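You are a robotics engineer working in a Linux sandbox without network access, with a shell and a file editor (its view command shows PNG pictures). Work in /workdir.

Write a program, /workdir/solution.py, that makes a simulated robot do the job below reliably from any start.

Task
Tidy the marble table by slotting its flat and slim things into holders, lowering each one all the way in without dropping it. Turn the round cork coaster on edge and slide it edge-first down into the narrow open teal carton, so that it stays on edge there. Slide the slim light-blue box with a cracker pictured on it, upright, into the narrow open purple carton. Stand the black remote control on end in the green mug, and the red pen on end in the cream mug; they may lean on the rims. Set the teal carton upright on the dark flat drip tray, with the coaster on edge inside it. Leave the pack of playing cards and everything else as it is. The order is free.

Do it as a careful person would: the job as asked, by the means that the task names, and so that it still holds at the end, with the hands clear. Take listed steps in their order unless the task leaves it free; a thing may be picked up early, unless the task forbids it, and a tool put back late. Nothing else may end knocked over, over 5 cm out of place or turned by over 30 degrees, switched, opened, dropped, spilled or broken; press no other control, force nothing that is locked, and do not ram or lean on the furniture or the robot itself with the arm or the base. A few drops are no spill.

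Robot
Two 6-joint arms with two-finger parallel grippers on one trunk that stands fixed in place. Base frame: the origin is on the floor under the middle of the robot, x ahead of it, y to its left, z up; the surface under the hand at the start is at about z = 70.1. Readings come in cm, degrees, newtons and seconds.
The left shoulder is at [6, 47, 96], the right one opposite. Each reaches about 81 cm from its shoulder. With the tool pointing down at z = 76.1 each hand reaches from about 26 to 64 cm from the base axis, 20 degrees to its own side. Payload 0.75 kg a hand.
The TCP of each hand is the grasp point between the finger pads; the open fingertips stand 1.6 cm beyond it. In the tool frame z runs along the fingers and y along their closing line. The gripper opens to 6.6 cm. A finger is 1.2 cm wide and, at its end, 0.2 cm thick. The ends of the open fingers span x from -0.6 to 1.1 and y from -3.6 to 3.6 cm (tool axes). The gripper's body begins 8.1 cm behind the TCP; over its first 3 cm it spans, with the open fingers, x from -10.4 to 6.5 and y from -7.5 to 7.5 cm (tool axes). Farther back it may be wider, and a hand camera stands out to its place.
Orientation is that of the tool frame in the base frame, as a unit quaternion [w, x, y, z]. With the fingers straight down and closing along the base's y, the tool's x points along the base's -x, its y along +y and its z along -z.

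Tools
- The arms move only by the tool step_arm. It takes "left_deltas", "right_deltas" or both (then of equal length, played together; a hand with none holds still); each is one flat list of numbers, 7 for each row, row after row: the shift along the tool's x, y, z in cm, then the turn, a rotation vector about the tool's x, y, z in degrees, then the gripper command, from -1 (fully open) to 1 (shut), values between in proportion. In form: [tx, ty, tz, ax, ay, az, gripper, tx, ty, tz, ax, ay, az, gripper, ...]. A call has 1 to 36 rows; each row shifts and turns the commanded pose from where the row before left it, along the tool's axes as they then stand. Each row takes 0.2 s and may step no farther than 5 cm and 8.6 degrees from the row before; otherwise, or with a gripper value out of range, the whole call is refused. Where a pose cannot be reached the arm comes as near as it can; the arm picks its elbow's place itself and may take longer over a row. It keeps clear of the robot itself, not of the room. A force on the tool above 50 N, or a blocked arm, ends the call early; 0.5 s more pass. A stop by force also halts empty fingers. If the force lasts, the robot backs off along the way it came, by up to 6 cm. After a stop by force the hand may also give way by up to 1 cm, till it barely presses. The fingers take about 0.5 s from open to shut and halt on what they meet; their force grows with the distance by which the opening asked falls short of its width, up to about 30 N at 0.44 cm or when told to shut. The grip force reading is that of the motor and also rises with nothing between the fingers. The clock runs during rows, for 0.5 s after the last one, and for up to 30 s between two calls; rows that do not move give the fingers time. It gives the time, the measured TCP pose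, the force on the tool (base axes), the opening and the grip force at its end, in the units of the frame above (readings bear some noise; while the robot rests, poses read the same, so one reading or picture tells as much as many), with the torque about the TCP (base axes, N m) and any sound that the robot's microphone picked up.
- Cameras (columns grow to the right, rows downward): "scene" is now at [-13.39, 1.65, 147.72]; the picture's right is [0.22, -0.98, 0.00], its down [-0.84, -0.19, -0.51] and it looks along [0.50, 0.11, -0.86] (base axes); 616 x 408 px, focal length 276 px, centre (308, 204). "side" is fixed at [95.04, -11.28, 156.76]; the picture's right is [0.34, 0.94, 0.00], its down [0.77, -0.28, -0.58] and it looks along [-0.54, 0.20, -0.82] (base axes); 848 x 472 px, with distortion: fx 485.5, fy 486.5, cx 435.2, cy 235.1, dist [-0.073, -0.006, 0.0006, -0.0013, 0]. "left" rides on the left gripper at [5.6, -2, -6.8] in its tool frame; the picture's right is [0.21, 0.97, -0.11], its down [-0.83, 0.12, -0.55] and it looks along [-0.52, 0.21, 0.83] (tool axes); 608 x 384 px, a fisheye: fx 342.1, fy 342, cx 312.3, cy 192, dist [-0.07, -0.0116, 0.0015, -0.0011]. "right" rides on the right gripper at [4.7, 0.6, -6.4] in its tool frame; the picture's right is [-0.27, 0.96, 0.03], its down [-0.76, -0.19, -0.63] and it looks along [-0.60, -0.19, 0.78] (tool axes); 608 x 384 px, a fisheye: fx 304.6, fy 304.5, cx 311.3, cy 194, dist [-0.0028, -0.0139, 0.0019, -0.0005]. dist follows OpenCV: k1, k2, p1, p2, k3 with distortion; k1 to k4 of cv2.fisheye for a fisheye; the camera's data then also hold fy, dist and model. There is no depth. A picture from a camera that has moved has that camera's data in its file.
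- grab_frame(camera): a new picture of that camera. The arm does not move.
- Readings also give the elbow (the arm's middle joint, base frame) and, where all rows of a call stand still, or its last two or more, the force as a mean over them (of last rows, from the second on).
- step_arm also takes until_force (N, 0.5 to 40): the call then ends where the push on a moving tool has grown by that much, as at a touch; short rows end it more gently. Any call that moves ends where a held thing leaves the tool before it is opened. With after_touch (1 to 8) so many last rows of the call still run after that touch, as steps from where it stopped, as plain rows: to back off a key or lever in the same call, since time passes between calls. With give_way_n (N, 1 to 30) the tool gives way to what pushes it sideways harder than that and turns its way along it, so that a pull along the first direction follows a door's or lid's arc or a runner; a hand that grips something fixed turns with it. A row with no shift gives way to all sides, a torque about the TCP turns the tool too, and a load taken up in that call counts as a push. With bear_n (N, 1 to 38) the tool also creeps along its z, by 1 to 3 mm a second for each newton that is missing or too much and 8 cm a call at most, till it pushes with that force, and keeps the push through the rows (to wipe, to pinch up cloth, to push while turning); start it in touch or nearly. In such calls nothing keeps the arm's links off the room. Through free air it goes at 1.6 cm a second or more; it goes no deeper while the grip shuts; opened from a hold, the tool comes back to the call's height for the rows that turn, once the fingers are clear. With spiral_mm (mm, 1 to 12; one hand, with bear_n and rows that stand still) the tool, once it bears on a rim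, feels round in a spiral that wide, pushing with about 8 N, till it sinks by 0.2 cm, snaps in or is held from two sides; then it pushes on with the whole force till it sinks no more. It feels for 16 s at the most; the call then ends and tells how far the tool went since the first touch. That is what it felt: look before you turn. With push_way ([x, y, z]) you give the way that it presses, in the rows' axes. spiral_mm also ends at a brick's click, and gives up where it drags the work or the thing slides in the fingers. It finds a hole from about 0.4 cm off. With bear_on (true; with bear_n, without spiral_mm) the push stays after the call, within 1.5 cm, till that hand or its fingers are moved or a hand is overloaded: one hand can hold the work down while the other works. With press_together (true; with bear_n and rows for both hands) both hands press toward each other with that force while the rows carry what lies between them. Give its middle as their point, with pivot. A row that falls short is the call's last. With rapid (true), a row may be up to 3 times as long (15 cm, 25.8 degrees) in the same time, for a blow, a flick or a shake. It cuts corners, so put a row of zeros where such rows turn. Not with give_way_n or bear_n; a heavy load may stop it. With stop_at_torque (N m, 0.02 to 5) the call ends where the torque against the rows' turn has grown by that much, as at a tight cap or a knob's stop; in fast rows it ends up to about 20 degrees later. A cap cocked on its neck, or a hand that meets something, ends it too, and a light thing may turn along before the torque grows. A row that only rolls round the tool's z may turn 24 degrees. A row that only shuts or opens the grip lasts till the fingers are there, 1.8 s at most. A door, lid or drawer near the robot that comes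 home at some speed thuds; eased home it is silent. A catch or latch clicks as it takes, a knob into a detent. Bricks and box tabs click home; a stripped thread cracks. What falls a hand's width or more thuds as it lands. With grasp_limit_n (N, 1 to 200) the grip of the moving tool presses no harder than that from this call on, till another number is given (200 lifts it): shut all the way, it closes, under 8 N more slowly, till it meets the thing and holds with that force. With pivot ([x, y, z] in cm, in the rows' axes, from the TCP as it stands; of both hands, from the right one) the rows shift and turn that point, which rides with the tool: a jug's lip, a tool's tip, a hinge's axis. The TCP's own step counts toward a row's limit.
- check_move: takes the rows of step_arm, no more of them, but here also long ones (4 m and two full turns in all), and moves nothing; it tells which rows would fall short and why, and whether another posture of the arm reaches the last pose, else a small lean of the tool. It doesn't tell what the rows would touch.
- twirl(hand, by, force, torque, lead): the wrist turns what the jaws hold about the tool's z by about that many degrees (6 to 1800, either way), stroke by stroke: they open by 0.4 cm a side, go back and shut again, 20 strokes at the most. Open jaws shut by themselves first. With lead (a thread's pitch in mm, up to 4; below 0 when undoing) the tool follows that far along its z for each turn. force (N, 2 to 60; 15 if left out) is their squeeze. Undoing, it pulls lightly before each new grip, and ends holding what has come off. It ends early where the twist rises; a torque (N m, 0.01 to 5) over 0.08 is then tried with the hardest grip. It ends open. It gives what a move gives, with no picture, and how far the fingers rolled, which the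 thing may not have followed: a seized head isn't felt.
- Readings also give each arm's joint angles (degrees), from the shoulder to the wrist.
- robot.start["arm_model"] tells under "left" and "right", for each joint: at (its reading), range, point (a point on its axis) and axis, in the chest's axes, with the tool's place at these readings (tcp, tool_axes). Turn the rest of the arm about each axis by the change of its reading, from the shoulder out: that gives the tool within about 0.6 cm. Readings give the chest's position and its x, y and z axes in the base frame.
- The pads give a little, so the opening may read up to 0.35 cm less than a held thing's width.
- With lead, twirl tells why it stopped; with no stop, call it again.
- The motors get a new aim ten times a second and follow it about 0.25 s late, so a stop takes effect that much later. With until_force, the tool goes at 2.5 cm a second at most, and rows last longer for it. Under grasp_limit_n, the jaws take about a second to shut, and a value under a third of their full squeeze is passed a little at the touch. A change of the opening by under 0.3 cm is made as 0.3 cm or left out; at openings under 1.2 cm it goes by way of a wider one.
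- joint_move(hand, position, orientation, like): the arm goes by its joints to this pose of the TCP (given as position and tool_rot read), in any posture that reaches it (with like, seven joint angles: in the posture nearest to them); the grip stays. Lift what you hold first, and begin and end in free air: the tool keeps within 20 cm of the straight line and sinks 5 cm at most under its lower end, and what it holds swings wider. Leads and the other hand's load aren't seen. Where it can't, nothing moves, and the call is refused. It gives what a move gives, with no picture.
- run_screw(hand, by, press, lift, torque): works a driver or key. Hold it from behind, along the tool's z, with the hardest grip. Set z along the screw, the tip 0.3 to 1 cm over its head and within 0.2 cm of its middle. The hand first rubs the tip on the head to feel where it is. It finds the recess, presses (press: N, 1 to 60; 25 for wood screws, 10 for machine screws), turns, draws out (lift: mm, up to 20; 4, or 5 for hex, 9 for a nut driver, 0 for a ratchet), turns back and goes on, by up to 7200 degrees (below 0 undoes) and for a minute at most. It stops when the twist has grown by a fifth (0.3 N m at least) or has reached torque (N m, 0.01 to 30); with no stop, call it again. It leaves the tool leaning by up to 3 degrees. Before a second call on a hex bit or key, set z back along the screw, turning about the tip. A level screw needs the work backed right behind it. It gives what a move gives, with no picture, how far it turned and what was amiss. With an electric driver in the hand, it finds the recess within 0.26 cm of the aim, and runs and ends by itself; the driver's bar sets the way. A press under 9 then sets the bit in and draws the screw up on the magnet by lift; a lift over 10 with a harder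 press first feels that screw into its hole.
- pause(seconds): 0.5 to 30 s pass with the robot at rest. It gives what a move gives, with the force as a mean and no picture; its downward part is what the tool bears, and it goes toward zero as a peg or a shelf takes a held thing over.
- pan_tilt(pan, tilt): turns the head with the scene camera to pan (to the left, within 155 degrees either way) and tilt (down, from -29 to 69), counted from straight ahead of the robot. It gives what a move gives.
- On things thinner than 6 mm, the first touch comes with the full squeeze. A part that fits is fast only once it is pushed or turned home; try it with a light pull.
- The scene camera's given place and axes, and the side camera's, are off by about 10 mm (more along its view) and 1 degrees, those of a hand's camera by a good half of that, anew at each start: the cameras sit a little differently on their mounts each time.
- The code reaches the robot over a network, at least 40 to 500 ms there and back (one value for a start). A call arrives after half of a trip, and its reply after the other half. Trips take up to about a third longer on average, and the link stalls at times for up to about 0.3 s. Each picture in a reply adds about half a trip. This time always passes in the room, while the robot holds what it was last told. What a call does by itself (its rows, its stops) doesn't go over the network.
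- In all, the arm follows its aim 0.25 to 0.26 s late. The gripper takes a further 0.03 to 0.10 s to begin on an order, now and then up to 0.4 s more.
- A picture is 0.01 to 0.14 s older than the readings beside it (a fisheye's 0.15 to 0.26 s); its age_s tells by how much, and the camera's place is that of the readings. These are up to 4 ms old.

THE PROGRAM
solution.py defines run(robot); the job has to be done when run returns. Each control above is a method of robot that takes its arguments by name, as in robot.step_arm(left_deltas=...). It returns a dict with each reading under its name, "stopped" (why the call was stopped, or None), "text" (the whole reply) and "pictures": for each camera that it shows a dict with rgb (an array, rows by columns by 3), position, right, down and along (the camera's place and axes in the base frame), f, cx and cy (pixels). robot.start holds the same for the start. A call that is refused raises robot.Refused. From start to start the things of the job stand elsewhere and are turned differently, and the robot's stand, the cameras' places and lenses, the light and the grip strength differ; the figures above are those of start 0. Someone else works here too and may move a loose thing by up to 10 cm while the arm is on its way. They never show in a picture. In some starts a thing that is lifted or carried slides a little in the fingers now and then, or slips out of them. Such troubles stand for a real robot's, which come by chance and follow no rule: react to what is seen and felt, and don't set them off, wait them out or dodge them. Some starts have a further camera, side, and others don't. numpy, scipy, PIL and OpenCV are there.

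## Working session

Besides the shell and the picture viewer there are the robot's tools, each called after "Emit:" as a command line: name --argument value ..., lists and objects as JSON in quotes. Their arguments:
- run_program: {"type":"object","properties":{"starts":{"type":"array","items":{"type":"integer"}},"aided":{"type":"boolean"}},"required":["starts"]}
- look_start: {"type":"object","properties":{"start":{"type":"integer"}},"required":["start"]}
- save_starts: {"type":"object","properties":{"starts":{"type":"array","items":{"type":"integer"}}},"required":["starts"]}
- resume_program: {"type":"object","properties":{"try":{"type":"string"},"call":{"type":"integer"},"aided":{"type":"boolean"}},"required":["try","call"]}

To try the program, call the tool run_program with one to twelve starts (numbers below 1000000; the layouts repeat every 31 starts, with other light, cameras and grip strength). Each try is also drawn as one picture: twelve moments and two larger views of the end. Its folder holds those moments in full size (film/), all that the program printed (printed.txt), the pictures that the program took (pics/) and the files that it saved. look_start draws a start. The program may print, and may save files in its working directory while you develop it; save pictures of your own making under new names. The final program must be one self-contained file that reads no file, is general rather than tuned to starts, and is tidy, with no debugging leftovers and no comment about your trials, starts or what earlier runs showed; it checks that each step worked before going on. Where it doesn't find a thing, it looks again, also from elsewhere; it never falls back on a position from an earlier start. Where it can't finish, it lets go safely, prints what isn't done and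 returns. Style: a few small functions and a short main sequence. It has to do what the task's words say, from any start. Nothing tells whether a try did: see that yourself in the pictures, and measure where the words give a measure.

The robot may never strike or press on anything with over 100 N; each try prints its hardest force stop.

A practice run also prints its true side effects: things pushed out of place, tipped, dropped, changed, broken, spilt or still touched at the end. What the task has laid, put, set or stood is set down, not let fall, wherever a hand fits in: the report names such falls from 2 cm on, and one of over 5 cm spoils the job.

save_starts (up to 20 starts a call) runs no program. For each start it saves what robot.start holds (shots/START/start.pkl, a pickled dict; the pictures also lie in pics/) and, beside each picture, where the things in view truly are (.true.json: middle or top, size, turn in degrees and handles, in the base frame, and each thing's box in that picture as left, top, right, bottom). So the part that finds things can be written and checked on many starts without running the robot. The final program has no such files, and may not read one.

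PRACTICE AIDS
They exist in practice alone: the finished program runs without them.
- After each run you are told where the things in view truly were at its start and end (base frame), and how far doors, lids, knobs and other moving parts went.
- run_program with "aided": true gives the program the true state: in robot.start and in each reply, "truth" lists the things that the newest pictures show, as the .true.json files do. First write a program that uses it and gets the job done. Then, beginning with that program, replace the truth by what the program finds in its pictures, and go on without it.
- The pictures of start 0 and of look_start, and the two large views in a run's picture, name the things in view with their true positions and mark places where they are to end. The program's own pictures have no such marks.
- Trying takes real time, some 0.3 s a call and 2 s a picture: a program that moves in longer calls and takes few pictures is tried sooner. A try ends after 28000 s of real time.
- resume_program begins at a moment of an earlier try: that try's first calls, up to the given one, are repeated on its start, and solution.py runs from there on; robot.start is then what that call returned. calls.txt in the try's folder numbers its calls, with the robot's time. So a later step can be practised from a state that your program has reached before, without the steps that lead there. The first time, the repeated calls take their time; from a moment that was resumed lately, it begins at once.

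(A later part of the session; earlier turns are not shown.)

Emit:
run_program --starts '[186,187,188,189,190,191,192,193,194,195,196,197]'

```text
start 186: the program ran to its end; ended at 804 s after 360 calls; force stops 0; side effects: none; picture: runs/080_start186/film.png
truly, at the start (base frame, cm): remote control middle [34.2, -9.4, 71.0], turned -1.0 degrees; mug top [44.7, -24.4, 70.8], turned -83.0 degrees; pen middle [29.0, 21.5, 70.6], turned -50.0 degrees; mug top [61.1, -9.9, 70.8], turned 2.0 degrees; coaster middle [43.4, 30.2, 77.7], turned -86.0 degrees; tea carton top [39.2, 8.2, 70.4], turned 166.0 degrees; cracker box middle [30.3, 51.9, 76.2], turned 158.0 degrees; tea carton top [43.4, 30.2, 70.4], turned 4.0 degrees; peppermint tea box middle [39.2, 8.2, 73.8], turned 166.0 degrees; drip tray middle [67.9, 18.5, 70.9], turned -75.0 degrees; pack of cards middle [44.0, -2.9, 80.5], turned -86.0 degrees; mug middle [47.3, -2.6, 74.9], turned 4.0 degrees; berry tea box middle [43.4, 30.2, 73.8], turned 4.0 degrees; mug middle [44.9, -26.2, 74.9], turned -83.0 degrees; embossed glass middle [52.9, 47.5, 75.5], turned -51.0 degrees; mug middle [62.9, -9.8, 74.9], turned 2.0 degrees
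truly, at the end (base frame, cm): remote control middle [45.2, -23.8, 79.6], turned 35.0 degrees; mug top [44.7, -24.4, 70.8], turned -83.0 degrees; pen middle [60.4, -10.3, 76.7], turned -157.0 degrees; coaster middle [66.3, 18.2, 75.3], turned -100.0 degrees; tea carton top [67.4, 19.8, 70.7], turned 129.0 degrees; cracker box middle [43.9, 30.3, 76.5], turned 96.0 degrees; tea carton top [43.4, 30.2, 70.4], turned 4.0 degrees; peppermint tea box middle [67.4, 19.8, 74.1], turned 129.0 degrees; drip tray middle [67.9, 18.5, 70.9], turned -75.0 degrees; embossed glass middle [51.3, 60.7, 75.5], turned -121.0 degrees
truly, parts that move: tea box flap turns from 0 (shut) to 160 (open) degrees: 80 at the start, 80 to 80 on the way, 80 at the end
Setback: the remote or the load has shifted.

start 187: the program ran to its end; ended at 613 s after 274 calls; force stops 0; side effects: none; picture: runs/080_start187/film.png
truly, at the start (base frame, cm): remote control middle [31.5, -4.6, 71.1], turned -150.0 degrees; mug top [38.1, -30.0, 70.9], turned 38.0 degrees; pen middle [25.6, 11.8, 70.7], turned 126.0 degrees; coaster middle [38.7, 31.7, 78.3], turned -83.0 degrees; tea carton top [39.0, 16.5, 70.5], turned -138.0 degrees; cracker box middle [33.8, 55.0, 76.7], turned -134.0 degrees; tea carton top [38.7, 31.7, 70.5], turned 7.0 degrees; peppermint tea box middle [39.0, 16.5, 74.1], turned -138.0 degrees; drip tray middle [63.6, 21.9, 70.9], turned -179.0 degrees; pack of cards middle [41.0, -1.2, 80.7], turned -83.0 degrees; mug middle [44.2, -0.9, 75.0], turned 7.0 degrees; berry tea box middle [38.7, 31.7, 74.1], turned 7.0 degrees; embossed glass middle [50.6, 45.9, 75.1], turned -48.0 degrees; mug middle [39.5, -28.9, 75.0], turned 38.0 degrees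; mug middle [57.9, -6.5, 75.0], turned 118.0 degrees; embossed glass middle [64.0, 38.9, 75.1], turned 2.0 degrees
truly, at the end (base frame, cm): remote control middle [38.3, -30.5, 79.7], turned 175.0 degrees; pen middle [59.4, -8.5, 76.8], turned 135.0 degrees; mug top [58.8, -8.0, 70.9], turned 118.0 degrees; coaster middle [62.0, 19.8, 75.7], turned -87.0 degrees; tea carton top [61.5, 21.7, 70.8], turned -179.0 degrees; cracker box middle [38.5, 31.7, 77.0], turned -83.0 degrees; tea carton top [38.7, 31.7, 70.5], turned 7.0 degrees; peppermint tea box middle [61.5, 21.7, 74.4], turned -179.0 degrees; drip tray middle [63.6, 21.9, 70.9], turned -179.0 degrees; embossed glass middle [48.6, 72.3, 75.1], turned -60.0 degrees
truly, parts that move: tea box flap turns from 0 (shut) to 160 (open) degrees: 80 at the start, 80 to 80 on the way, 80 at the end

start 188: the program ran to its end; ended at 557 s after 278 calls; force stops 0; side effects: none; picture: runs/080_start188/film.png
truly, at the start (base frame, cm): remote control middle [26.4, -8.4, 70.9], turned -14.0 degrees; mug top [38.6, -31.8, 70.7], turned -79.0 degrees; pen middle [24.1, 10.4, 70.5], turned -156.0 degrees; coaster middle [35.9, 28.1, 77.8], turned -86.0 degrees; tea carton top [40.0, 6.0, 70.3], turned 16.0 degrees; cracker box middle [34.5, 51.8, 76.2], turned -137.0 degrees; tea carton top [35.9, 28.1, 70.3], turned 4.0 degrees; peppermint tea box middle [40.0, 6.0, 73.7], turned 16.0 degrees; drip tray middle [68.6, 23.1, 70.8], turned 27.0 degrees; pack of cards middle [36.9, -4.9, 80.4], turned -86.0 degrees; berry tea box middle [35.9, 28.1, 73.7], turned 4.0 degrees; mug middle [40.2, -4.7, 74.7], turned 4.0 degrees; embossed glass middle [57.5, 35.5, 75.2], turned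 27.0 degrees; embossed glass middle [47.2, 47.8, 75.2], turned 12.0 degrees; mug middle [54.3, -9.6, 74.7], turned 172.0 degrees; mug middle [39.0, -33.5, 74.7], turned -79.0 degrees
truly, at the end (base frame, cm): remote control middle [38.2, -31.7, 79.4], turned 34.0 degrees; mug top [38.6, -31.8, 70.7], turned -79.0 degrees; pen middle [55.1, -9.3, 76.5], turned -71.0 degrees; coaster middle [67.6, 24.2, 75.2], turned 138.0 degrees; tea carton top [67.8, 22.4, 70.6], turned 14.0 degrees; cracker box middle [35.7, 28.2, 76.5], turned -85.0 degrees; tea carton top [35.8, 28.1, 70.3], turned 4.0 degrees; peppermint tea box middle [67.8, 22.4, 74.0], turned 14.0 degrees; drip tray middle [68.6, 23.1, 70.8], turned 27.0 degrees; embossed glass middle [43.7, 58.7, 75.2], turned -49.0 degrees
truly, parts that move: tea box flap turns from 0 (shut) to 160 (open) degrees: 74.9 at the start, 74.9 to 74.9 on the way, 74.9 at the end

start 189: the program ran to its end; ended at 605 s after 256 calls; force stops 0; side effects: none; picture: runs/080_start189/film.png
truly, at the start (base frame, cm): remote control middle [26.8, -12.9, 70.8], turned 178.0 degrees; mug top [38.9, -36.0, 70.7], turned -173.0 degrees; pen middle [35.9, 8.3, 70.5], turned -106.0 degrees; mug top [49.5, -19.5, 70.7], turned -13.0 degrees; coaster middle [44.1, 22.9, 77.6], turned -93.0 degrees; tea carton top [48.4, 4.5, 70.2], turned 79.0 degrees; cracker box middle [32.4, 32.3, 76.1], turned -88.0 degrees; tea carton top [44.1, 22.9, 70.2], turned -3.0 degrees; peppermint tea box middle [48.4, 4.5, 73.6], turned 79.0 degrees; drip tray middle [64.0, 10.2, 70.7], turned 84.0 degrees; pack of cards middle [41.0, -10.0, 80.5], turned -93.0 degrees; mug middle [44.3, -10.2, 74.7], turned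 -3.0 degrees; mug middle [51.3, -19.9, 74.7], turned -13.0 degrees; berry tea box middle [44.1, 22.9, 73.6], turned -3.0 degrees; mug middle [37.1, -36.2, 74.7], turned -173.0 degrees; folded paper middle [66.9, -17.0, 70.5], its own corners [[67.2, -10.7, 71.2], [66.0, -23.3, 70.0], [66.7, -23.3, 70.0], [67.8, -10.7, 71.2]], 100% lying open
truly, at the end (base frame, cm): remote control middle [38.8, -35.9, 79.4], turned -148.0 degrees; mug top [38.9, -36.0, 70.7], turned -173.0 degrees; pen middle [49.6, -18.6, 76.5], turned 89.0 degrees; mug top [49.5, -19.5, 70.7], turned -13.0 degrees; coaster middle [62.0, 11.3, 75.2], turned -173.0 degrees; tea carton top [63.6, 12.0, 70.5], turned 108.0 degrees; cracker box middle [44.4, 22.9, 76.4], turned 88.0 degrees; tea carton top [44.1, 22.9, 70.2], turned -3.0 degrees; peppermint tea box middle [63.6, 12.0, 73.9], turned 108.0 degrees; drip tray middle [64.0, 10.2, 70.7], turned 84.0 degrees

start 190: the program ran to its end; ended at 664 s after 318 calls; force stops 0; side effects: none; picture: runs/080_start190/film.png
truly, at the start (base frame, cm): remote control middle [27.8, 15.4, 72.2], turned 26.0 degrees; mug top [43.4, -7.7, 72.1], turned -79.0 degrees; pen middle [26.5, 42.7, 71.9], turned -112.0 degrees; mug top [55.7, 10.3, 72.1], turned 87.0 degrees; coaster middle [38.6, 51.7, 79.3], turned -89.0 degrees; tea carton top [38.3, 36.2, 71.7], turned -102.0 degrees; cracker box middle [42.9, 62.2, 77.7], turned -74.0 degrees; tea carton top [38.6, 51.7, 71.7], turned 1.0 degrees; peppermint tea box middle [38.3, 36.2, 75.2], turned -102.0 degrees; drip tray middle [66.9, 40.1, 72.1], turned -87.0 degrees; pack of cards middle [37.9, 18.7, 81.8], turned -89.0 degrees; mug middle [41.2, 18.7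, 76.1], turned 1.0 degrees; mug middle [43.7, -9.5, 76.1], turned -79.0 degrees; berry tea box middle [38.6, 51.7, 75.2], turned 1.0 degrees; mug middle [55.7, 12.1, 76.1], turned 87.0 degrees; crisp box middle [56.7, -11.4, 73.6], turned -83.0 degrees
truly, at the end (base frame, cm): remote control middle [44.0, -9.2, 80.1], turned -157.0 degrees; mug top [43.4, -7.7, 72.1], turned -79.0 degrees; pen middle [55.7, 9.3, 77.9], turned -96.0 degrees; mug top [55.6, 10.3, 72.1], turned 87.0 degrees; coaster middle [63.5, 38.5, 76.7], turned 156.0 degrees; tea carton top [65.3, 38.3, 72.0], turned 92.0 degrees; cracker box middle [38.4, 51.9, 78.0], turned -89.0 degrees; tea carton top [38.6, 51.8, 71.7], turned 0.0 degrees; peppermint tea box middle [65.3, 38.3, 75.5], turned 92.0 degrees; drip tray middle [66.9, 40.1, 72.1], turned -87.0 degrees; berry tea box middle [38.6, 51.8, 75.2], turned 0.0 degrees; embossed glass middle [51.9, 70.2, 76.6], turned 3.0 degrees
truly, parts that move: tea box flap turns from 0 (shut) to 160 (open) degrees: 80 at the start, 80 to 80 on the way, 80 at the end
Setback: the remote or the load has shifted.
Setback: the remote does not show where it should.
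Setback: the fingers missed the pen.

start 191: the program ran to its end; ended at 584 s after 273 calls; force stops 0; side effects: none; picture: runs/080_start191/film.png
truly, at the start (base frame, cm): remote control middle [30.4, 8.6, 72.2], turned 31.0 degrees; mug top [45.1, -6.6, 72.0], turned -82.0 degrees; pen middle [27.0, 41.7, 71.8], turned -96.0 degrees; coaster middle [40.1, 50.4, 79.2], turned -84.0 degrees; tea carton top [42.6, 35.3, 71.6], turned -52.0 degrees; cracker box middle [40.0, 73.6, 77.7], turned 82.0 degrees; tea carton top [40.1, 50.4, 71.6], turned 6.0 degrees; peppermint tea box middle [42.6, 35.3, 75.1], turned -52.0 degrees; drip tray middle [64.5, 41.8, 72.1], turned 81.0 degrees; berry tea box middle [40.1, 50.4, 75.1], turned 6.0 degrees; pack of cards middle [41.8, 17.4, 81.7], turned -84.0 degrees; mug middle [45.4, -8.4, 76.1], turned -82.0 degrees; mug middle [45.1, 17.8, 76.1], turned 6.0 degrees; crisp box middle [58.9, -7.5, 73.5], turned -113.0 degrees; mug middle [58.8, 15.2, 76.1], turned 109.0 degrees
truly, at the end (base frame, cm): remote control middle [45.1, -6.7, 80.8], turned 71.0 degrees; mug top [45.1, -6.6, 72.0], turned -82.0 degrees; pen middle [57.7, 15.1, 78.9], turned 126.0 degrees; coaster middle [62.0, 40.9, 76.7], turned 134.0 degrees; tea carton top [64.1, 40.5, 71.9], turned 93.0 degrees; cracker box middle [40.0, 50.3, 78.0], turned -84.0 degrees; peppermint tea box middle [64.1, 40.5, 75.4], turned 93.0 degrees; drip tray middle [64.5, 41.8, 72.1], turned 81.0 degrees; berry tea box middle [40.1, 50.4, 75.1], turned 6.0 degrees; embossed glass middle [46.1, 88.7, 76.2], turned -27.0 degrees
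truly, parts that move: tea box flap turns from 0 (shut) to 160 (open) degrees: 80 at the start, 80 to 80 on the way, 80 at the end; left table drawer slides from 0 (shut) to 440 (open) mm: 0 at the start, 0 to 0 on the way, 0 at the end
Setback: the teal carton or the load has shifted.

start 192: the program ran to its end; ended at 625 s after 279 calls; force stops 0; side effects: none; picture: runs/080_start192/film.png
truly, at the start (base frame, cm): remote control middle [24.0, 6.5, 72.2], turned 16.0 degrees; mug top [29.6, -13.1, 72.1], turned -157.0 degrees; pen middle [24.2, 25.9, 71.9], turned -59.0 degrees; mug top [51.8, 1.2, 72.1], turned 108.0 degrees; coaster middle [40.8, 43.8, 78.9], turned -97.0 degrees; tea carton top [39.0, 26.0, 71.6], turned 63.0 degrees; cracker box middle [49.2, 68.1, 77.4], turned 171.0 degrees; tea carton top [40.8, 43.8, 71.6], turned -7.0 degrees; peppermint tea box middle [39.0, 26.0, 75.0], turned 63.0 degrees; drip tray middle [70.6, 28.0, 72.1], turned 170.0 degrees; berry tea box middle [40.8, 43.8, 75.0], turned -7.0 degrees; pack of cards middle [35.3, 11.2, 81.8], turned -97.0 degrees; mug middle [38.6, 10.8, 76.1], turned -7.0 degrees; mug middle [28.0, -13.8, 76.1], turned -157.0 degrees; embossed glass middle [57.6, 58.0, 76.4], turned -15.0 degrees; mug middle [51.3, 2.9, 76.1], turned 108.0 degrees
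truly, at the end (base frame, cm): remote control middle [30.0, -13.0, 80.8], turned -170.0 degrees; mug top [29.7, -13.0, 72.1], turned -157.0 degrees; pen middle [51.0, 0.3, 78.0], turned 97.0 degrees; mug top [51.8, 1.2, 72.1], turned 108.0 degrees; coaster middle [69.4, 26.7, 76.5], turned -123.0 degrees; tea carton top [69.0, 28.4, 71.9], turned -178.0 degrees; cracker box middle [40.5, 44.0, 77.7], turned -96.0 degrees; peppermint tea box middle [69.0, 28.4, 75.3], turned -178.0 degrees; drip tray middle [70.6, 28.0, 72.1], turned 170.0 degrees
truly, parts that move: tea box flap turns from 0 (shut) to 160 (open) degrees: 80 at the start, 80 to 80 on the way, 80 at the end
Setback: the fingers did not get to the remote.
Setback: the pen or the load has shifted.

start 193: the program ran to its end; ended at 559 s after 255 calls; force stops 0; side effects: none; picture: runs/080_start193/film.png
truly, at the start (base frame, cm): remote control middle [32.0, -8.5, 72.3], turned -167.0 degrees; pen middle [28.2, 14.6, 71.9], turned 76.0 degrees; mug top [61.0, -6.2, 72.1], turned -112.0 degrees; coaster middle [43.6, 30.3, 79.4], turned -89.0 degrees; tea carton top [45.9, 10.0, 71.7], turned -149.0 degrees; cracker box middle [38.4, 49.3, 77.8], turned -96.0 degrees; tea carton top [43.6, 30.3, 71.7], turned 1.0 degrees; peppermint tea box middle [45.9, 10.0, 75.3], turned -149.0 degrees; drip tray middle [68.7, 19.8, 72.2], turned 103.0 degrees; pack of cards middle [42.4, -2.7, 81.9], turned -89.0 degrees; mug middle [45.7, -2.7, 76.2], turned 1.0 degrees; mug middle [34.7, -24.2, 76.2], turned -146.0 degrees; berry tea box middle [43.6, 30.3, 75.3], turned 1.0 degrees; mug middle [60.3, -7.9, 76.2], turned -112.0 degrees; embossed glass middle [65.3,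 39.3, 76.7], turned 17.0 degrees; embossed glass middle [57.2, 52.6, 76.7], turned -59.0 degrees
truly, at the end (base frame, cm): remote control middle [35.9, -23.2, 80.9], turned -4.0 degrees; mug top [36.1, -23.1, 72.1], turned -146.0 degrees; pen middle [60.3, -5.6, 77.9], turned 122.0 degrees; mug top [61.0, -6.2, 72.1], turned -112.0 degrees; coaster middle [64.8, 21.4, 76.9], turned -106.0 degrees; tea carton top [66.6, 22.3, 72.0], turned -65.0 degrees; cracker box middle [42.9, 30.5, 78.1], turned -88.0 degrees; tea carton top [43.5, 30.2, 71.7], turned 0.0 degrees; peppermint tea box middle [66.6, 22.3, 75.6], turned -65.0 degrees; drip tray middle [68.7, 19.8, 72.2], turned 103.0 degrees
truly, parts that move: bottle flip cap turns from 0 (shut) to 150 (open) degrees: 128 at the start, 128 to 128 on the way, 128 at the end

start 194: the program ran to its end; ended at 603 s after 281 calls; force stops 0; side effects: none; picture: runs/080_start194/film.png
truly, at the start (base frame, cm): remote control middle [22.7, -15.4, 72.1], turned -179.0 degrees; pen middle [28.0, 5.0, 71.7], turned -143.0 degrees; mug top [55.6, -10.0, 71.9], turned 138.0 degrees; coaster middle [33.6, 24.8, 78.9], turned -84.0 degrees; tea carton top [39.8, 6.4, 71.5], turned 82.0 degrees; cracker box middle [22.8, 37.5, 77.4], turned 177.0 degrees; tea carton top [33.6, 24.8, 71.5], turned 6.0 degrees; peppermint tea box middle [39.8, 6.4, 74.9], turned 82.0 degrees; drip tray middle [60.3, 21.0, 72.0], turned 27.0 degrees; pack of cards middle [35.5, -8.2, 81.6], turned -84.0 degrees; mug middle [38.7, -7.9, 76.0], turned 6.0 degrees; embossed glass middle [55.6, 36.2, 76.5], turned 56.0 degrees; embossed glass middle [49.7, 45.8, 76.5], turned -12.0 degrees; berry tea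 box middle [33.6, 24.8, 74.9], turned 6.0 degrees; mug middle [38.2, -26.2, 76.0], turned 157.0 degrees; mug middle [54.3, -8.8, 76.0], turned 138.0 degrees
truly, at the end (base frame, cm): remote control middle [39.9, -26.8, 80.7], turned -128.0 degrees; mug top [39.9, -26.9, 71.9], turned 157.0 degrees; pen middle [54.8, -9.6, 77.8], turned -54.0 degrees; coaster middle [57.5, 23.3, 76.5], turned -176.0 degrees; tea carton top [58.5, 21.8, 71.8], turned 26.0 degrees; cracker box middle [33.7, 24.5, 77.7], turned 95.0 degrees; peppermint tea box middle [58.5, 21.8, 75.2], turned 26.0 degrees; drip tray middle [60.3, 21.0, 72.0], turned 27.0 degrees; embossed glass middle [44.8, 63.1, 76.5], turned -72.0 degrees
truly, parts that move: tea box flap turns from 0 (shut) to 160 (open) degrees: 80 at the start, 80 to 80 on the way, 80 at the end

start 195: the program ran to its end; ended at 600 s after 290 calls; force stops 0; side effects: none; picture: runs/080_start195/film.png
truly, at the start (base frame, cm): remote control middle [31.7, -11.7, 70.4], turned -170.0 degrees; mug top [38.4, -29.5, 70.2], turned 91.0 degrees; pen middle [28.3, 15.6, 70.0], turned -78.0 degrees; coaster middle [41.6, 23.8, 77.2], turned -90.0 degrees; tea carton top [47.0, 9.4, 69.8], turned -85.0 degrees; cracker box middle [38.8, 39.4, 75.7], turned -135.0 degrees; tea carton top [41.6, 23.8, 69.8], turned 0.0 degrees; peppermint tea box middle [47.0, 9.4, 73.2], turned -85.0 degrees; drip tray middle [60.7, 10.3, 70.3], turned -87.0 degrees; pack of cards middle [40.3, -9.2, 79.9], turned -90.0 degrees; mug middle [43.6, -9.2, 74.3], turned 0.0 degrees; berry tea box middle [41.6, 23.8, 73.2], turned 0.0 degrees; embossed glass middle [52.4, 43.0, 74.9], turned -16.0 degrees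; mug middle [38.3, -27.7, 74.3], turned 91.0 degrees; embossed glass middle [62.6, 30.1, 74.9], turned -2.0 degrees; mug middle [56.1, -13.5, 74.3], turned 118.0 degrees
truly, at the end (base frame, cm): remote control middle [38.3, -28.9, 79.0], turned 160.0 degrees; mug top [38.3, -29.3, 70.2], turned 91.0 degrees; pen middle [57.4, -16.0, 76.0], turned -58.0 degrees; coaster middle [56.8, 12.1, 74.8], turned 172.0 degrees; tea carton top [58.6, 12.1, 70.1], turned -85.0 degrees; cracker box middle [41.3, 23.9, 75.9], turned -90.0 degrees; tea carton top [41.6, 23.7, 69.8], turned 0.0 degrees; peppermint tea box middle [58.6, 12.1, 73.5], turned -85.0 degrees; drip tray middle [60.7, 10.3, 70.3], turned -87.0 degrees; embossed glass middle [48.7, 58.7, 74.9], turned -130.0 degrees
Setback: the pen or the load has shifted.

start 196: the program ran to its end; ended at 551 s after 268 calls; force stops 0; side effects: none; picture: runs/080_start196/film.png
truly, at the start (base frame, cm): remote control middle [33.5, -10.1, 70.4], turned 14.0 degrees; mug top [48.9, -20.9, 70.2], turned 103.0 degrees; pen middle [30.3, 10.0, 70.0], turned 99.0 degrees; mug top [59.0, -7.2, 70.2], turned 91.0 degrees; coaster middle [43.0, 29.6, 77.4], turned -86.0 degrees; tea carton top [44.8, 8.8, 69.8], turned -167.0 degrees; cracker box middle [41.3, 57.7, 75.8], turned -166.0 degrees; tea carton top [43.0, 29.6, 69.8], turned 4.0 degrees; peppermint tea box middle [44.8, 8.8, 73.3], turned -167.0 degrees; drip tray middle [63.5, 19.0, 70.3], turned -83.0 degrees; pack of cards middle [43.7, -3.5, 80.0], turned -86.0 degrees; berry tea box middle [43.0, 29.6, 73.3], turned 4.0 degrees; embossed glass middle [52.7, 51.4, 74.9], turned 29.0 degrees; embossed glass middle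 [61.5, 39.2, 74.9], turned -2.0 degrees; mug middle [47.0, -3.3, 74.3], turned 4.0 degrees; embossed glass middle [50.8, 63.2, 74.9], turned -122.0 degrees
truly, at the end (base frame, cm): remote control middle [50.4, -20.9, 78.3], turned 89.0 degrees; mug top [49.0, -20.9, 70.2], turned 103.0 degrees; pen middle [59.8, -6.9, 76.1], turned -159.0 degrees; mug top [59.0, -7.2, 70.2], turned 91.0 degrees; coaster middle [60.2, 20.1, 74.8], turned 45.0 degrees; tea carton top [62.0, 20.5, 70.1], turned -82.0 degrees; cracker box middle [43.1, 29.4, 76.1], turned 94.0 degrees; peppermint tea box middle [62.0, 20.5, 73.6], turned -82.0 degrees; drip tray middle [63.5, 19.0, 70.3], turned -83.0 degrees; embossed glass middle [50.8, 63.2, 74.9], turned -122.0 degrees
truly, parts that move: left table drawer slides from 0 (shut) to 440 (open) mm: 0 at the start, 0 to 0 on the way, 0 at the end

start 197: the program ran to its end; ended at 781 s after 349 calls; force stops 0; side effects: none; picture: runs/080_start197/film.png
truly, at the start (base frame, cm): remote control middle [22.4, -3.9, 71.6], turned -178.0 degrees; mug top [35.5, -26.7, 71.5], turned -74.0 degrees; pen middle [24.8, 12.9, 71.3], turned -153.0 degrees; mug top [53.7, -9.0, 71.5], turned 74.0 degrees; coaster middle [36.8, 26.0, 78.3], turned -91.0 degrees; tea carton top [40.1, 5.1, 71.0], turned 103.0 degrees; cracker box middle [39.6, 48.6, 76.8], turned 42.0 degrees; tea carton top [36.8, 26.0, 71.0], turned -1.0 degrees; peppermint tea box middle [40.1, 5.1, 74.4], turned 103.0 degrees; drip tray middle [62.2, 13.2, 71.5], turned 12.0 degrees; pack of cards middle [34.9, -7.0, 81.3], turned -91.0 degrees; mug middle [38.2, -7.0, 75.5], turned -1.0 degrees; mug middle [54.2, -7.3, 75.5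], turned 74.0 degrees; embossed glass middle [50.7, 38.2, 76.2], turned -6.0 degrees; mug middle [36.0, -28.4, 75.5], turned -74.0 degrees; embossed glass middle [59.9, 32.4, 76.2], turned -35.0 degrees
truly, at the end (base frame, cm): remote control middle [36.0, -26.8, 80.2], turned -176.0 degrees; mug top [35.5, -26.7, 71.5], turned -74.0 degrees; pen middle [54.5, -8.3, 77.3], turned -166.0 degrees; coaster middle [58.3, 16.2, 76.0], turned 158.0 degrees; tea carton top [58.4, 14.3, 71.3], turned -168.0 degrees; cracker box middle [36.7, 26.0, 77.1], turned -91.0 degrees; tea carton top [36.8, 25.9, 71.0], turned -1.0 degrees; peppermint tea box middle [58.4, 14.3, 74.7], turned -168.0 degrees; drip tray middle [62.2, 13.2, 71.5], turned 12.0 degrees; embossed glass middle [48.6, 63.2, 76.2], turned -133.0 degrees
truly, parts that move: tea box flap turns from 0 (shut) to 160 (open) degrees: 80 at the start, 80 to 80 on the way, 80 at the end
Setback: the remote does not show where it should.
```

Emit:
run_program --starts '[198,199,200,201,202,203,204,205,206,207,208,209]'

```text
start 198: the program ran to its end; ended at 620 s after 258 calls; force stops 0; side effects: none; picture: runs/081_start198/film.png
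truly, at the start (base frame, cm): remote control middle [25.7, -22.4, 71.3], turned -178.0 degrees; pen middle [24.3, -2.3, 70.9], turned 97.0 degrees; mug top [57.1, -13.7, 71.1], turned -77.0 degrees; coaster middle [36.3, 17.8, 78.3], turned -84.0 degrees; tea carton top [36.4, 2.0, 70.7], turned -53.0 degrees; cracker box middle [28.4, 34.7, 76.7], turned -165.0 degrees; tea carton top [36.3, 17.8, 70.7], turned 6.0 degrees; peppermint tea box middle [36.4, 2.0, 74.2], turned -53.0 degrees; drip tray middle [64.2, 14.5, 71.2], turned 177.0 degrees; embossed glass middle [49.2, 32.5, 75.8], turned 14.0 degrees; pack of cards middle [38.5, -15.2, 80.8], turned -84.0 degrees; embossed glass middle [59.9, 30.2, 75.8], turned 27.0 degrees; berry tea box middle [36.3, 17.8, 74.2], turned 6.0 degrees; mug middle [41.8, -14.8, 75.2], turned 6.0 degrees; embossed glass middle [71.1, 32.8, 75.8], turned 116.0 degrees; embossed glass middle [55.6, 50.6, 75.8], turned -60.0 degrees
truly, at the end (base frame, cm): remote control middle [41.8, -33.0, 79.9], turned -24.0 degrees; mug top [41.6, -32.5, 71.1], turned -82.0 degrees; pen middle [55.1, -13.0, 77.8], turned -13.0 degrees; coaster middle [62.6, 18.0, 75.8], turned 30.0 degrees; tea carton top [62.5, 16.2, 71.0], turned -4.0 degrees; cracker box middle [36.2, 17.5, 77.0], turned 96.0 degrees; peppermint tea box middle [62.5, 16.2, 74.5], turned -4.0 degrees; drip tray middle [64.2, 14.5, 71.2], turned 177.0 degrees; embossed glass middle [47.0, 58.7, 75.8], turned -106.0 degrees

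start 199: the program ran to its end; ended at 599 s after 276 calls; force stops 0; side effects: none; picture: runs/081_start199/film.png
truly, at the start (base frame, cm): remote control middle [31.2, -55.5, 71.9], turned 78.0 degrees; mug top [19.6, -68.6, 71.7], turned -30.0 degrees; pen middle [26.5, -34.8, 71.5], turned -10.0 degrees; mug top [46.9, -50.2, 71.7], turned -88.0 degrees; coaster middle [37.7, -11.5, 78.6], turned -96.0 degrees; tea carton top [34.3, -24.7, 71.3], turned 173.0 degrees; cracker box middle [37.3, 4.9, 77.1], turned 113.0 degrees; tea carton top [37.7, -11.5, 71.3], turned -6.0 degrees; peppermint tea box middle [34.3, -24.7, 74.7], turned 173.0 degrees; drip tray middle [62.2, -26.6, 71.8], turned 155.0 degrees; pack of cards middle [32.5, -44.1, 81.5], turned -96.0 degrees; berry tea box middle [37.7, -11.5, 74.7], turned -6.0 degrees; embossed glass middle [51.0, 1.3, 76.4], turned 13.0 degrees; mug middle [35.8, -44.5, 75.8], turned -6.0 degrees; embossed glass middle [59.9, -6.0, 76.4], turned 18.0 degrees; mug middle [46.9, -51.9, 75.8], turned -88.0 degrees
truly, at the end (base frame, cm): remote control middle [21.2, -68.0, 79.8], turned -67.0 degrees; mug top [19.8, -68.6, 71.7], turned -30.0 degrees; pen middle [46.5, -50.9, 77.6], turned -110.0 degrees; mug top [46.9, -50.1, 71.7], turned -88.0 degrees; coaster middle [60.2, -27.5, 76.1], turned -87.0 degrees; tea carton top [60.8, -25.8, 71.6], turned 143.0 degrees; cracker box middle [38.1, -11.6, 77.3], turned -98.0 degrees; tea carton top [37.7, -11.5, 71.3], turned -6.0 degrees; peppermint tea box middle [60.8, -25.8, 75.0], turned 143.0 degrees; drip tray middle [62.2, -26.6, 71.8], turned 155.0 degrees; mug middle [21.4, -69.5, 75.8], turned -30.0 degrees; pack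 of cards middle [32.5, -44.1, 81.5], turned -96.0 degrees; crisp box middle [47.0, -74.8, 73.1], turned -104.0 degrees; mug middle [35.8, -44.5, 75.8], turned -6.0 degrees; mug middle [46.9, -51.9, 75.8], turned -88.0 degrees
truly, parts that move: tea box flap turns from 0 (shut) to 160 (open) degrees: 74.7 at the start, 74.7 to 74.7 on the way, 74.7 at the end
Setback: the remote or the load has shifted.

start 200: the program ran to its end; ended at 615 s after 271 calls; force stops 0; side effects: none; picture: runs/081_start200/film.png
truly, at the start (base frame, cm): remote control middle [23.4, -2.3, 72.3], turned -171.0 degrees; pen middle [29.4, 6.4, 71.9], turned 83.0 degrees; mug top [51.8, -2.0, 72.1], turned 119.0 degrees; coaster middle [36.0, 40.1, 79.0], turned -90.0 degrees; tea carton top [34.3, 27.5, 71.7], turned -26.0 degrees; cracker box middle [27.1, 56.0, 77.5], turned 97.0 degrees; tea carton top [36.0, 40.1, 71.7], turned 0.0 degrees; peppermint tea box middle [34.3, 27.5, 75.1], turned -26.0 degrees; drip tray middle [65.7, 31.7, 72.2], turned 14.0 degrees; pack of cards middle [34.7, 7.1, 81.8], turned -90.0 degrees; mug middle [38.0, 7.1, 76.1], turned 0.0 degrees; berry tea box middle [36.0, 40.1, 75.1], turned 0.0 degrees; embossed glass middle [57.3, 48.4, 76.6], turned 26.0 degrees; mug middle [34.4, -19.2, 76.1], turned -143.0 degrees; mug middle [50.9, -0.4, 76.1], turned 119.0 degrees; embossed glass middle [53.5, 62.1, 76.6], turned -11.0 degrees
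truly, at the end (base frame, cm): remote control middle [35.6, -18.3, 80.8], turned -138.0 degrees; pen middle [51.1, -2.3, 77.9], turned 31.0 degrees; coaster middle [64.4, 29.6, 76.6], turned -122.0 degrees; tea carton top [64.0, 31.3, 72.0], turned -178.0 degrees; cracker box middle [35.9, 40.4, 77.8], turned 91.0 degrees; tea carton top [36.0, 40.0, 71.7], turned 1.0 degrees; peppermint tea box middle [64.0, 31.3, 75.4], turned -178.0 degrees; drip tray middle [65.7, 31.7, 72.2], turned 14.0 degrees; embossed glass middle [46.5, 73.1, 76.6], turned -64.0 degrees; embossed glass middle [53.5, 62.1, 76.6], turned -11.0 degrees
truly, parts that move: tea box flap turns from 0 (shut) to 160 (open) degrees: 80 at the start, 80 to 80 on the way, 80 at the end

start 201: the program ran to its end; ended at 674 s after 271 calls; force stops 0; side effects: none; picture: runs/081_start201/film.png
truly, at the start (base frame, cm): remote control middle [28.7, -3.4, 71.2], turned -157.0 degrees; mug top [31.7, -23.6, 71.0], turned -138.0 degrees; pen middle [28.7, 15.8, 70.8], turned 76.0 degrees; mug top [55.2, -6.5, 71.0], turned 92.0 degrees; coaster middle [40.1, 34.7, 78.1], turned -87.0 degrees; tea carton top [44.1, 18.5, 70.6], turned 89.0 degrees; cracker box middle [29.1, 47.1, 76.6], turned 122.0 degrees; tea carton top [40.1, 34.7, 70.6], turned 3.0 degrees; peppermint tea box middle [44.1, 18.5, 74.1], turned 89.0 degrees; drip tray middle [67.9, 23.7, 71.1], turned 8.0 degrees; pack of cards middle [40.4, 1.7, 80.9], turned -87.0 degrees; berry tea box middle [40.1, 34.7, 74.1], turned 3.0 degrees; mug middle [43.6, 1.9, 75.1], turned 3.0 degrees; embossed glass middle [59.9, 41.2, 75.4], turned 78.0 degrees; mug middle [30.4, -24.8, 75.1], turned -138.0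 degrees; embossed glass middle [52.8, 55.0, 75.4], turned 27.0 degrees
truly, at the end (base frame, cm): remote control middle [31.8, -23.8, 79.8], turned 0.0 degrees; mug top [31.7, -23.6, 71.0], turned -138.0 degrees; pen middle [54.7, -5.8, 76.9], turned 118.0 degrees; mug top [55.2, -6.5, 71.0], turned 92.0 degrees; coaster middle [66.2, 26.6, 75.6], turned 79.0 degrees; tea carton top [66.1, 24.8, 70.9], turned -172.0 degrees; cracker box middle [39.9, 35.0, 76.9], turned 94.0 degrees; tea carton top [40.1, 34.7, 70.6], turned 3.0 degrees; peppermint tea box middle [66.1, 24.8, 74.4], turned -172.0 degrees; drip tray middle [67.9, 23.7, 71.1], turned 8.0 degrees; embossed glass middle [51.2, 71.3, 75.4], turned -55.0 degrees
truly, parts that move: tea box flap turns from 0 (shut) to 160 (open) degrees: 79.9 at the start, 79.9 to 79.9 on the way, 79.9 at the end
Setback: the pen has been moved.

start 202: the program ran to its end; ended at 636 s after 271 calls; force stops 0; side effects: none; picture: runs/081_start202/film.png
truly, at the start (base frame, cm): remote control middle [25.2, -8.6, 72.3], turned -158.0 degrees; mug top [34.8, -32.2, 72.1], turned 75.0 degrees; pen middle [32.5, 4.7, 71.9], turned 160.0 degrees; mug top [52.4, -12.4, 72.1], turned -73.0 degrees; coaster middle [41.5, 28.1, 79.3], turned -95.0 degrees; tea carton top [42.7, 15.1, 71.7], turned -19.0 degrees; cracker box middle [45.7, 38.8, 77.7], turned 172.0 degrees; tea carton top [41.5, 28.1, 71.7], turned -5.0 degrees; peppermint tea box middle [42.7, 15.1, 75.2], turned -19.0 degrees; drip tray middle [65.6, 13.7, 72.2], turned -101.0 degrees; pack of cards middle [36.9, -4.6, 81.8], turned -95.0 degrees; mug middle [40.2, -4.9, 76.1], turned -5.0 degrees; berry tea box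 middle [41.5, 28.1, 75.2], turned -5.0 degrees; mug middle [53.0, -14.2, 76.1], turned -73.0 degrees; mug middle [35.3, -30.5, 76.1], turned 75.0 degrees; embossed glass middle [59.4, 39.2, 76.3], turned 0.0 degrees
truly, at the end (base frame, cm): remote control middle [34.7, -33.9, 80.1], turned 177.0 degrees; mug top [34.8, -32.4, 72.1], turned 75.0 degrees; pen middle [53.3, -12.0, 77.9], turned 28.0 degrees; coaster middle [63.9, 14.9, 76.8], turned 151.0 degrees; tea carton top [65.8, 15.2, 72.0], turned -77.0 degrees; cracker box middle [41.5, 28.3, 78.0], turned 85.0 degrees; tea carton top [41.5, 28.1, 71.7], turned -5.0 degrees; peppermint tea box middle [65.8, 15.2, 75.5], turned -77.0 degrees; drip tray middle [65.7, 13.7, 72.2], turned -101.0 degrees

start 203: the program ran to its end; ended at 612 s after 261 calls; force stops 0; side effects: none; picture: runs/081_start203/film.png
truly, at the start (base frame, cm): remote control middle [30.3, -12.7, 71.7], turned -175.0 degrees; mug top [40.9, -33.0, 71.5], turned 173.0 degrees; pen middle [29.1, 5.6, 71.3], turned 106.0 degrees; mug top [62.5, -12.9, 71.5], turned 109.0 degrees; coaster middle [40.4, 23.8, 78.3], turned -83.0 degrees; tea carton top [45.6, 9.3, 71.1], turned 116.0 degrees; cracker box middle [30.9, 40.4, 76.9], turned 167.0 degrees; tea carton top [40.4, 23.8, 71.1], turned 7.0 degrees; peppermint tea box middle [45.6, 9.3, 74.4], turned 116.0 degrees; drip tray middle [64.1, 15.9, 71.6], turned -156.0 degrees; pack of cards middle [42.8, -9.2, 81.3], turned -83.0 degrees; mug middle [46.0, -8.8, 75.6], turned 7.0 degrees; berry tea box middle [40.4, 23.8, 74.4], turned 7.0 degrees; embossed glass middle [48.0, 46.6, 76.2], turned -56.0 degrees; embossed glass middle [60.9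, 34.3, 76.2], turned 9.0 degrees; mug middle [39.1, -32.8, 75.6], turned 173.0 degrees
truly, at the end (base frame, cm): remote control middle [41.3, -33.5, 80.3], turned -35.0 degrees; mug top [40.9, -33.0, 71.5], turned 173.0 degrees; pen middle [61.8, -13.6, 77.3], turned 75.0 degrees; coaster middle [60.6, 17.1, 76.0], turned 178.0 degrees; tea carton top [62.3, 15.4, 71.4], turned -169.0 degrees; cracker box middle [40.6, 23.5, 77.1], turned 98.0 degrees; peppermint tea box middle [62.3, 15.4, 74.7], turned -169.0 degrees; drip tray middle [64.1, 15.9, 71.6], turned -156.0 degrees; embossed glass middle [43.0, 59.5, 76.2], turned -36.0 degrees
Setback: the teal carton or the tray has shifted.

start 204: the program ran to its end; ended at 631 s after 283 calls; force stops 0; side effects: none; picture: runs/081_start204/film.png
truly, at the start (base frame, cm): remote control middle [25.4, -12.1, 71.5], turned -5.0 degrees; mug top [31.7, -34.6, 71.4], turned -12.0 degrees; pen middle [31.4, 18.9, 71.2], turned -39.0 degrees; coaster middle [41.6, 27.9, 78.4], turned -94.0 degrees; tea carton top [33.1, 8.0, 71.0], turned -2.0 degrees; cracker box middle [39.8, 53.4, 76.9], turned -88.0 degrees; tea carton top [41.6, 27.9, 71.0], turned -4.0 degrees; peppermint tea box middle [33.1, 8.0, 74.4], turned -2.0 degrees; drip tray middle [65.3, 14.6, 71.4], turned 82.0 degrees; pack of cards middle [37.6, -4.9, 81.1], turned -94.0 degrees; mug middle [40.9, -5.1, 75.4], turned -4.0 degrees; berry tea box middle [41.6, 27.9, 74.4], turned -4.0 degrees; mug middle [52.2, -8.9, 75.4], turned 106.0 degrees; embossed glass middle [57.2, 47.1, 76.1], turned 30.0 degrees; embossed glass middle [64.5, 35.0, 76.1], turned 10.0 degrees; mug middle [33.4, -35.0, 75.4], turned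 -12.0 degrees
truly, at the end (base frame, cm): remote control middle [32.0, -36.2, 79.4], turned 12.0 degrees; mug top [31.7, -34.6, 71.4], turned -12.0 degrees; pen middle [52.3, -11.6, 77.2], turned -137.0 degrees; mug top [52.7, -10.6, 71.4], turned 106.0 degrees; coaster middle [60.3, 17.8, 75.9], turned -159.0 degrees; tea carton top [62.1, 18.2, 71.3], turned 80.0 degrees; cracker box middle [41.3, 28.0, 77.2], turned -94.0 degrees; tea carton top [41.6, 27.9, 71.0], turned -4.0 degrees; peppermint tea box middle [62.1, 18.2, 74.7], turned 80.0 degrees; drip tray middle [65.3, 14.6, 71.4], turned 82.0 degrees
truly, parts that move: tea box flap turns from 0 (shut) to 160 (open) degrees: 80 at the start, 80 to 80 on the way, 80 at the end
Setback: the teal carton or the load has shifted.

start 205: the program ran to its end; ended at 740 s after 348 calls; force stops 0; side effects: none; picture: runs/081_start205/film.png
truly, at the start (base frame, cm): remote control middle [26.2, -3.2, 72.2], turned 179.0 degrees; mug top [41.9, -27.7, 72.0], turned 47.0 degrees; pen middle [35.3, 15.8, 71.8], turned -156.0 degrees; mug top [56.2, -11.6, 72.0], turned 10.0 degrees; coaster middle [38.1, 25.3, 79.3], turned -85.0 degrees; cracker box middle [25.8, 40.0, 77.7], turned 162.0 degrees; tea carton top [38.1, 25.3, 71.6], turned 5.0 degrees; peppermint tea box middle [44.3, 7.0, 75.2], turned 168.0 degrees; drip tray middle [67.5, 15.8, 72.1], turned 111.0 degrees; pack of cards middle [39.5, -7.7, 81.8], turned -85.0 degrees; berry tea box middle [38.1, 25.3, 75.2], turned 5.0 degrees; mug middle [42.8, -7.4, 76.1], turned 5.0 degrees; embossed glass middle [49.5, 46.9, 76.2], turned -22.0 degrees; mug middle [43.2, -26.4, 76.1], turned 47.0 degrees; embossed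 glass middle [66.0, 36.5, 76.2], turned 72.0 degrees; mug middle [57.9, -11.3, 76.1], turned 10.0 degrees
truly, at the end (base frame, cm): remote control middle [41.9, -27.6, 80.8], turned 136.0 degrees; mug top [41.9, -27.7, 72.0], turned 47.0 degrees; pen middle [57.2, -11.7, 77.8], turned 6.0 degrees; coaster middle [67.0, 15.5, 76.7], turned 174.0 degrees; tea carton top [68.3, 16.9, 71.9], turned 123.0 degrees; cracker box middle [38.5, 25.5, 78.0], turned 96.0 degrees; tea carton top [38.1, 25.4, 71.6], turned 5.0 degrees; peppermint tea box middle [68.3, 16.9, 75.5], turned 123.0 degrees; drip tray middle [67.5, 15.8, 72.1], turned 111.0 degrees; embossed glass middle [44.0, 58.8, 76.2], turned -74.0 degrees
Setback: the teal carton or the load has shifted.
Setback: the teal carton does not show where it should.
Setback: the remote does not show where it should.

start 206: the program ran to its end; ended at 603 s after 256 calls; force stops 0; side effects: none; picture: runs/081_start206/film.png
truly, at the start (base frame, cm): remote control middle [33.9, -13.3, 70.9], turned 13.0 degrees; pen middle [32.9, 3.9, 70.5], turned -156.0 degrees; mug top [60.6, -11.5, 70.7], turned -1.0 degrees; coaster middle [42.0, 27.9, 78.1], turned -84.0 degrees; tea carton top [48.2, 11.9, 70.3], turned -30.0 degrees; cracker box middle [38.5, 47.3, 76.5], turned 96.0 degrees; tea carton top [42.0, 27.9, 70.3], turned 6.0 degrees; peppermint tea box middle [48.2, 11.9, 73.9], turned -30.0 degrees; drip tray middle [67.4, 18.8, 70.8], turned -83.0 degrees; pack of cards middle [44.2, -5.0, 80.4], turned -84.0 degrees; mug middle [47.4, -4.7, 74.8], turned 6.0 degrees; berry tea box middle [42.0, 27.9, 73.9], turned 6.0 degrees; embossed glass middle [51.5, 43.4, 75.4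], turned -60.0 degrees; embossed glass middle [62.0, 38.0, 75.4], turned 63.0 degrees; mug middle [40.2, -31.0, 74.8], turned 102.0 degrees; mug middle [62.3, -11.5, 74.8], turned -1.0 degrees
truly, at the end (base frame, cm): remote control middle [40.9, -32.1, 79.5], turned 27.0 degrees; pen middle [61.3, -11.0, 76.6], turned 26.0 degrees; coaster middle [63.8, 19.6, 75.5], turned -116.0 degrees; tea carton top [65.6, 20.0, 70.6], turned -83.0 degrees; cracker box middle [42.4, 28.0, 76.8], turned -82.0 degrees; peppermint tea box middle [65.6, 20.0, 74.2], turned -83.0 degrees; drip tray middle [67.4, 18.8, 70.8], turned -83.0 degrees; embossed glass middle [46.5, 66.1, 75.4], turned -114.0 degrees
truly, parts that move: bottle flip cap turns from 0 (shut) to 150 (open) degrees: 128 at the start, 128 to 128 on the way, 128 at the end

start 207: the program ran to its end; ended at 555 s after 273 calls; force stops 0; side effects: none; picture: runs/081_start207/film.png
truly, at the start (base frame, cm): remote control middle [27.6, -17.2, 70.7], turned -1.0 degrees; pen middle [30.7, -4.4, 70.3], turned 167.0 degrees; mug top [58.1, -23.5, 70.5], turned 177.0 degrees; coaster middle [41.9, 20.0, 77.8], turned -93.0 degrees; tea carton top [40.2, 5.5, 70.1], turned 93.0 degrees; cracker box middle [34.7, 44.3, 76.2], turned -38.0 degrees; tea carton top [41.9, 20.0, 70.1], turned -3.0 degrees; peppermint tea box middle [40.2, 5.5, 73.6], turned 93.0 degrees; drip tray middle [59.6, 6.7, 70.6], turned -85.0 degrees; pack of cards middle [38.5, -12.8, 80.3], turned -93.0 degrees; mug middle [41.8, -13.0, 74.6], turned -3.0 degrees; mug middle [40.6, -28.4, 74.6], turned -100.0 degrees; berry tea box middle [41.9, 20.0, 73.6], turned -3.0 degrees; mug middle [56.3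, -23.4, 74.6], turned 177.0 degrees; folded paper middle [64.4, -20.1, 70.4], its own corners [[64.7, -13.8, 71.1], [63.4, -26.4, 69.8], [64.1, -26.4, 69.8], [65.3, -13.8, 71.1]], 100% lying open; embossed glass middle [55.9, 34.1, 74.6], turned 3.0 degrees
truly, at the end (base frame, cm): remote control middle [41.3, -26.8, 79.3], turned 145.0 degrees; pen middle [58.0, -22.7, 76.4], turned 94.0 degrees; coaster middle [56.2, 7.5, 75.2], turned -108.0 degrees; tea carton top [58.0, 8.0, 70.4], turned 95.0 degrees; cracker box middle [42.2, 19.9, 76.5], turned -92.0 degrees; tea carton top [41.9, 20.0, 70.1], turned -3.0 degrees; peppermint tea box middle [58.0, 8.0, 73.9], turned 95.0 degrees; drip tray middle [59.6, 6.7, 70.6], turned -85.0 degrees
truly, parts that move: tea box flap turns from 0 (shut) to 160 (open) degrees: 80 at the start, 80 to 80 on the way, 80 at the end

start 208: the program ran to its end; ended at 619 s after 285 calls; force stops 0; side effects: none; picture: runs/081_start208/film.png
truly, at the start (base frame, cm): remote control middle [27.3, -14.6, 71.3], turned 175.0 degrees; mug top [43.5, -37.4, 71.1], turned 19.0 degrees; pen middle [29.8, 15.1, 70.9], turned -73.0 degrees; mug top [59.6, -12.6, 71.1], turned 123.0 degrees; coaster middle [40.6, 23.7, 78.2], turned -87.0 degrees; tea carton top [39.0, 6.1, 70.7], turned -78.0 degrees; cracker box middle [42.6, 34.3, 76.7], turned 162.0 degrees; tea carton top [40.6, 23.7, 70.7], turned 3.0 degrees; peppermint tea box middle [39.0, 6.1, 74.2], turned -78.0 degrees; drip tray middle [64.9, 12.6, 71.2], turned -146.0 degrees; pack of cards middle [41.0, -9.4, 80.9], turned -87.0 degrees; mug middle [44.3, -9.2, 75.2], turned 3.0 degrees; berry tea box middle [40.6, 23.7,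 74.2], turned 3.0 degrees; embossed glass middle [56.4, 40.9, 75.8], turned -6.0 degrees; mug middle [58.7, -11.0, 75.2], turned 123.0 degrees; embossed glass middle [63.6, 33.1, 75.8], turned 15.0 degrees
truly, at the end (base frame, cm): remote control middle [43.2, -37.0, 79.9], turned -151.0 degrees; mug top [43.5, -37.4, 71.1], turned 19.0 degrees; pen middle [59.6, -11.7, 77.0], turned 97.0 degrees; mug top [59.6, -12.6, 71.1], turned 123.0 degrees; coaster middle [63.8, 13.7, 75.7], turned 59.0 degrees; tea carton top [63.7, 11.8, 71.0], turned 9.0 degrees; cracker box middle [40.7, 24.2, 77.0], turned -87.0 degrees; peppermint tea box middle [63.7, 11.8, 74.5], turned 9.0 degrees; drip tray middle [64.9, 12.6, 71.2], turned -146.0 degrees; embossed glass middle [46.2, 61.6, 75.8], turned -59.0 degrees
Setback: the teal carton or the load has shifted.

start 209: the program ran to its end; ended at 652 s after 281 calls; force stops 0; side effects: none; picture: runs/081_start209/film.png
truly, at the start (base frame, cm): remote control middle [22.8, -10.0, 71.6], turned -7.0 degrees; mug top [29.9, -33.0, 71.5], turned -162.0 degrees; pen middle [24.9, 11.5, 71.3], turned 70.0 degrees; mug top [52.3, -12.2, 71.5], turned 18.0 degrees; coaster middle [39.5, 25.9, 78.8], turned -91.0 degrees; tea carton top [37.7, 10.8, 71.1], turned 64.0 degrees; cracker box middle [37.8, 37.1, 77.2], turned 12.0 degrees; tea carton top [39.5, 25.9, 71.1], turned -1.0 degrees; peppermint tea box middle [37.7, 10.8, 74.6], turned 64.0 degrees; drip tray middle [63.8, 11.8, 71.5], turned -171.0 degrees; pack of cards middle [37.5, -7.0, 81.1], turned -91.0 degrees; mug middle [40.7, -7.1, 75.5], turned -1.0 degrees; berry tea box middle [39.5, 25.9, 74.6], turned -1.0 degrees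; mug middle [54.0, -11.6, 75.5], turned 18.0 degrees; mug middle [28.2, -33.5, 75.5], turned -162.0 degrees; folded paper middle [63.6, -13.2, 71.3], its own corners [[63.7, -6.8, 72.0], [62.9, -19.5, 70.8], [63.6, -19.5, 70.8], [64.3, -6.9, 72.0]], 100% lying open
truly, at the end (base frame, cm): remote control middle [29.8, -33.1, 80.2], turned 12.0 degrees; mug top [29.9, -33.0, 71.5], turned -162.0 degrees; pen middle [51.3, -11.8, 77.3], turned 132.0 degrees; mug top [52.3, -12.2, 71.5], turned 18.0 degrees; coaster middle [62.3, 13.5, 76.2], turned 112.0 degrees; tea carton top [62.6, 11.7, 71.4], turned -2.0 degrees; cracker box middle [39.4, 26.2, 77.5], turned -90.0 degrees; peppermint tea box middle [62.6, 11.7, 74.9], turned -2.0 degrees; drip tray middle [63.8, 11.8, 71.5], turned -171.0 degrees; embossed glass middle [50.1, 62.5, 75.8], turned -88.0 degrees
truly, parts that move: tea box flap turns from 0 (shut) to 160 (open) degrees: 79.9 at the start, 79.9 to 79.9 on the way, 79.9 at the end
```

```bash
cd /workdir && cmp solution.py dev/final_v2.py && echo same && ls runs/081_start209/film | head -20 && grep -h "" runs/079_*/printed.txt runs/080_*/printed.txt runs/081_*/printed.txt | sort | uniq -c | sort -rn | head -20; echo; echo "tries with a setback:"; grep -l Setback runs/079_*/printed.txt runs/080_*/printed.txt runs/081_*/printed.txt | wc -l; python3 -c "
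from PIL import Image
import glob
for f in sorted(glob.glob('runs/081_start209/film/*'))[-3:]: print(f, Image.open(f).size)"
```

```text
same
00_0s.png
01_30s.png
02_61s.png
03_104s.png
04_133s.png
05_173s.png
06_222s.png
07_286s.png
08_356s.png
09_474s.png
10_591s.png
11_652s.png
      8 Setback: the teal carton or the load has shifted.
      6 Setback: the remote does not show where it should.
      3 Setback: the remote or the load has shifted.
      3 Setback: the pen or the load has shifted.
      1 Setback: the teal carton or the tray has shifted.
      1 Setback: the teal carton has been moved.
      1 Setback: the teal carton does not show where it should.
      1 Setback: the remote has been moved.
      1 Setback: the pen has been moved.
      1 Setback: the pen does not show where it should.
      1 Setback: the fingers missed the pen.
      1 Setback: the fingers did not get to the remote.

tries with a setback:
21
runs/081_start209/film/09_474s.png (640, 400)
runs/081_start209/film/10_591s.png (640, 400)
runs/081_start209/film/11_652s.png (640, 400)
```

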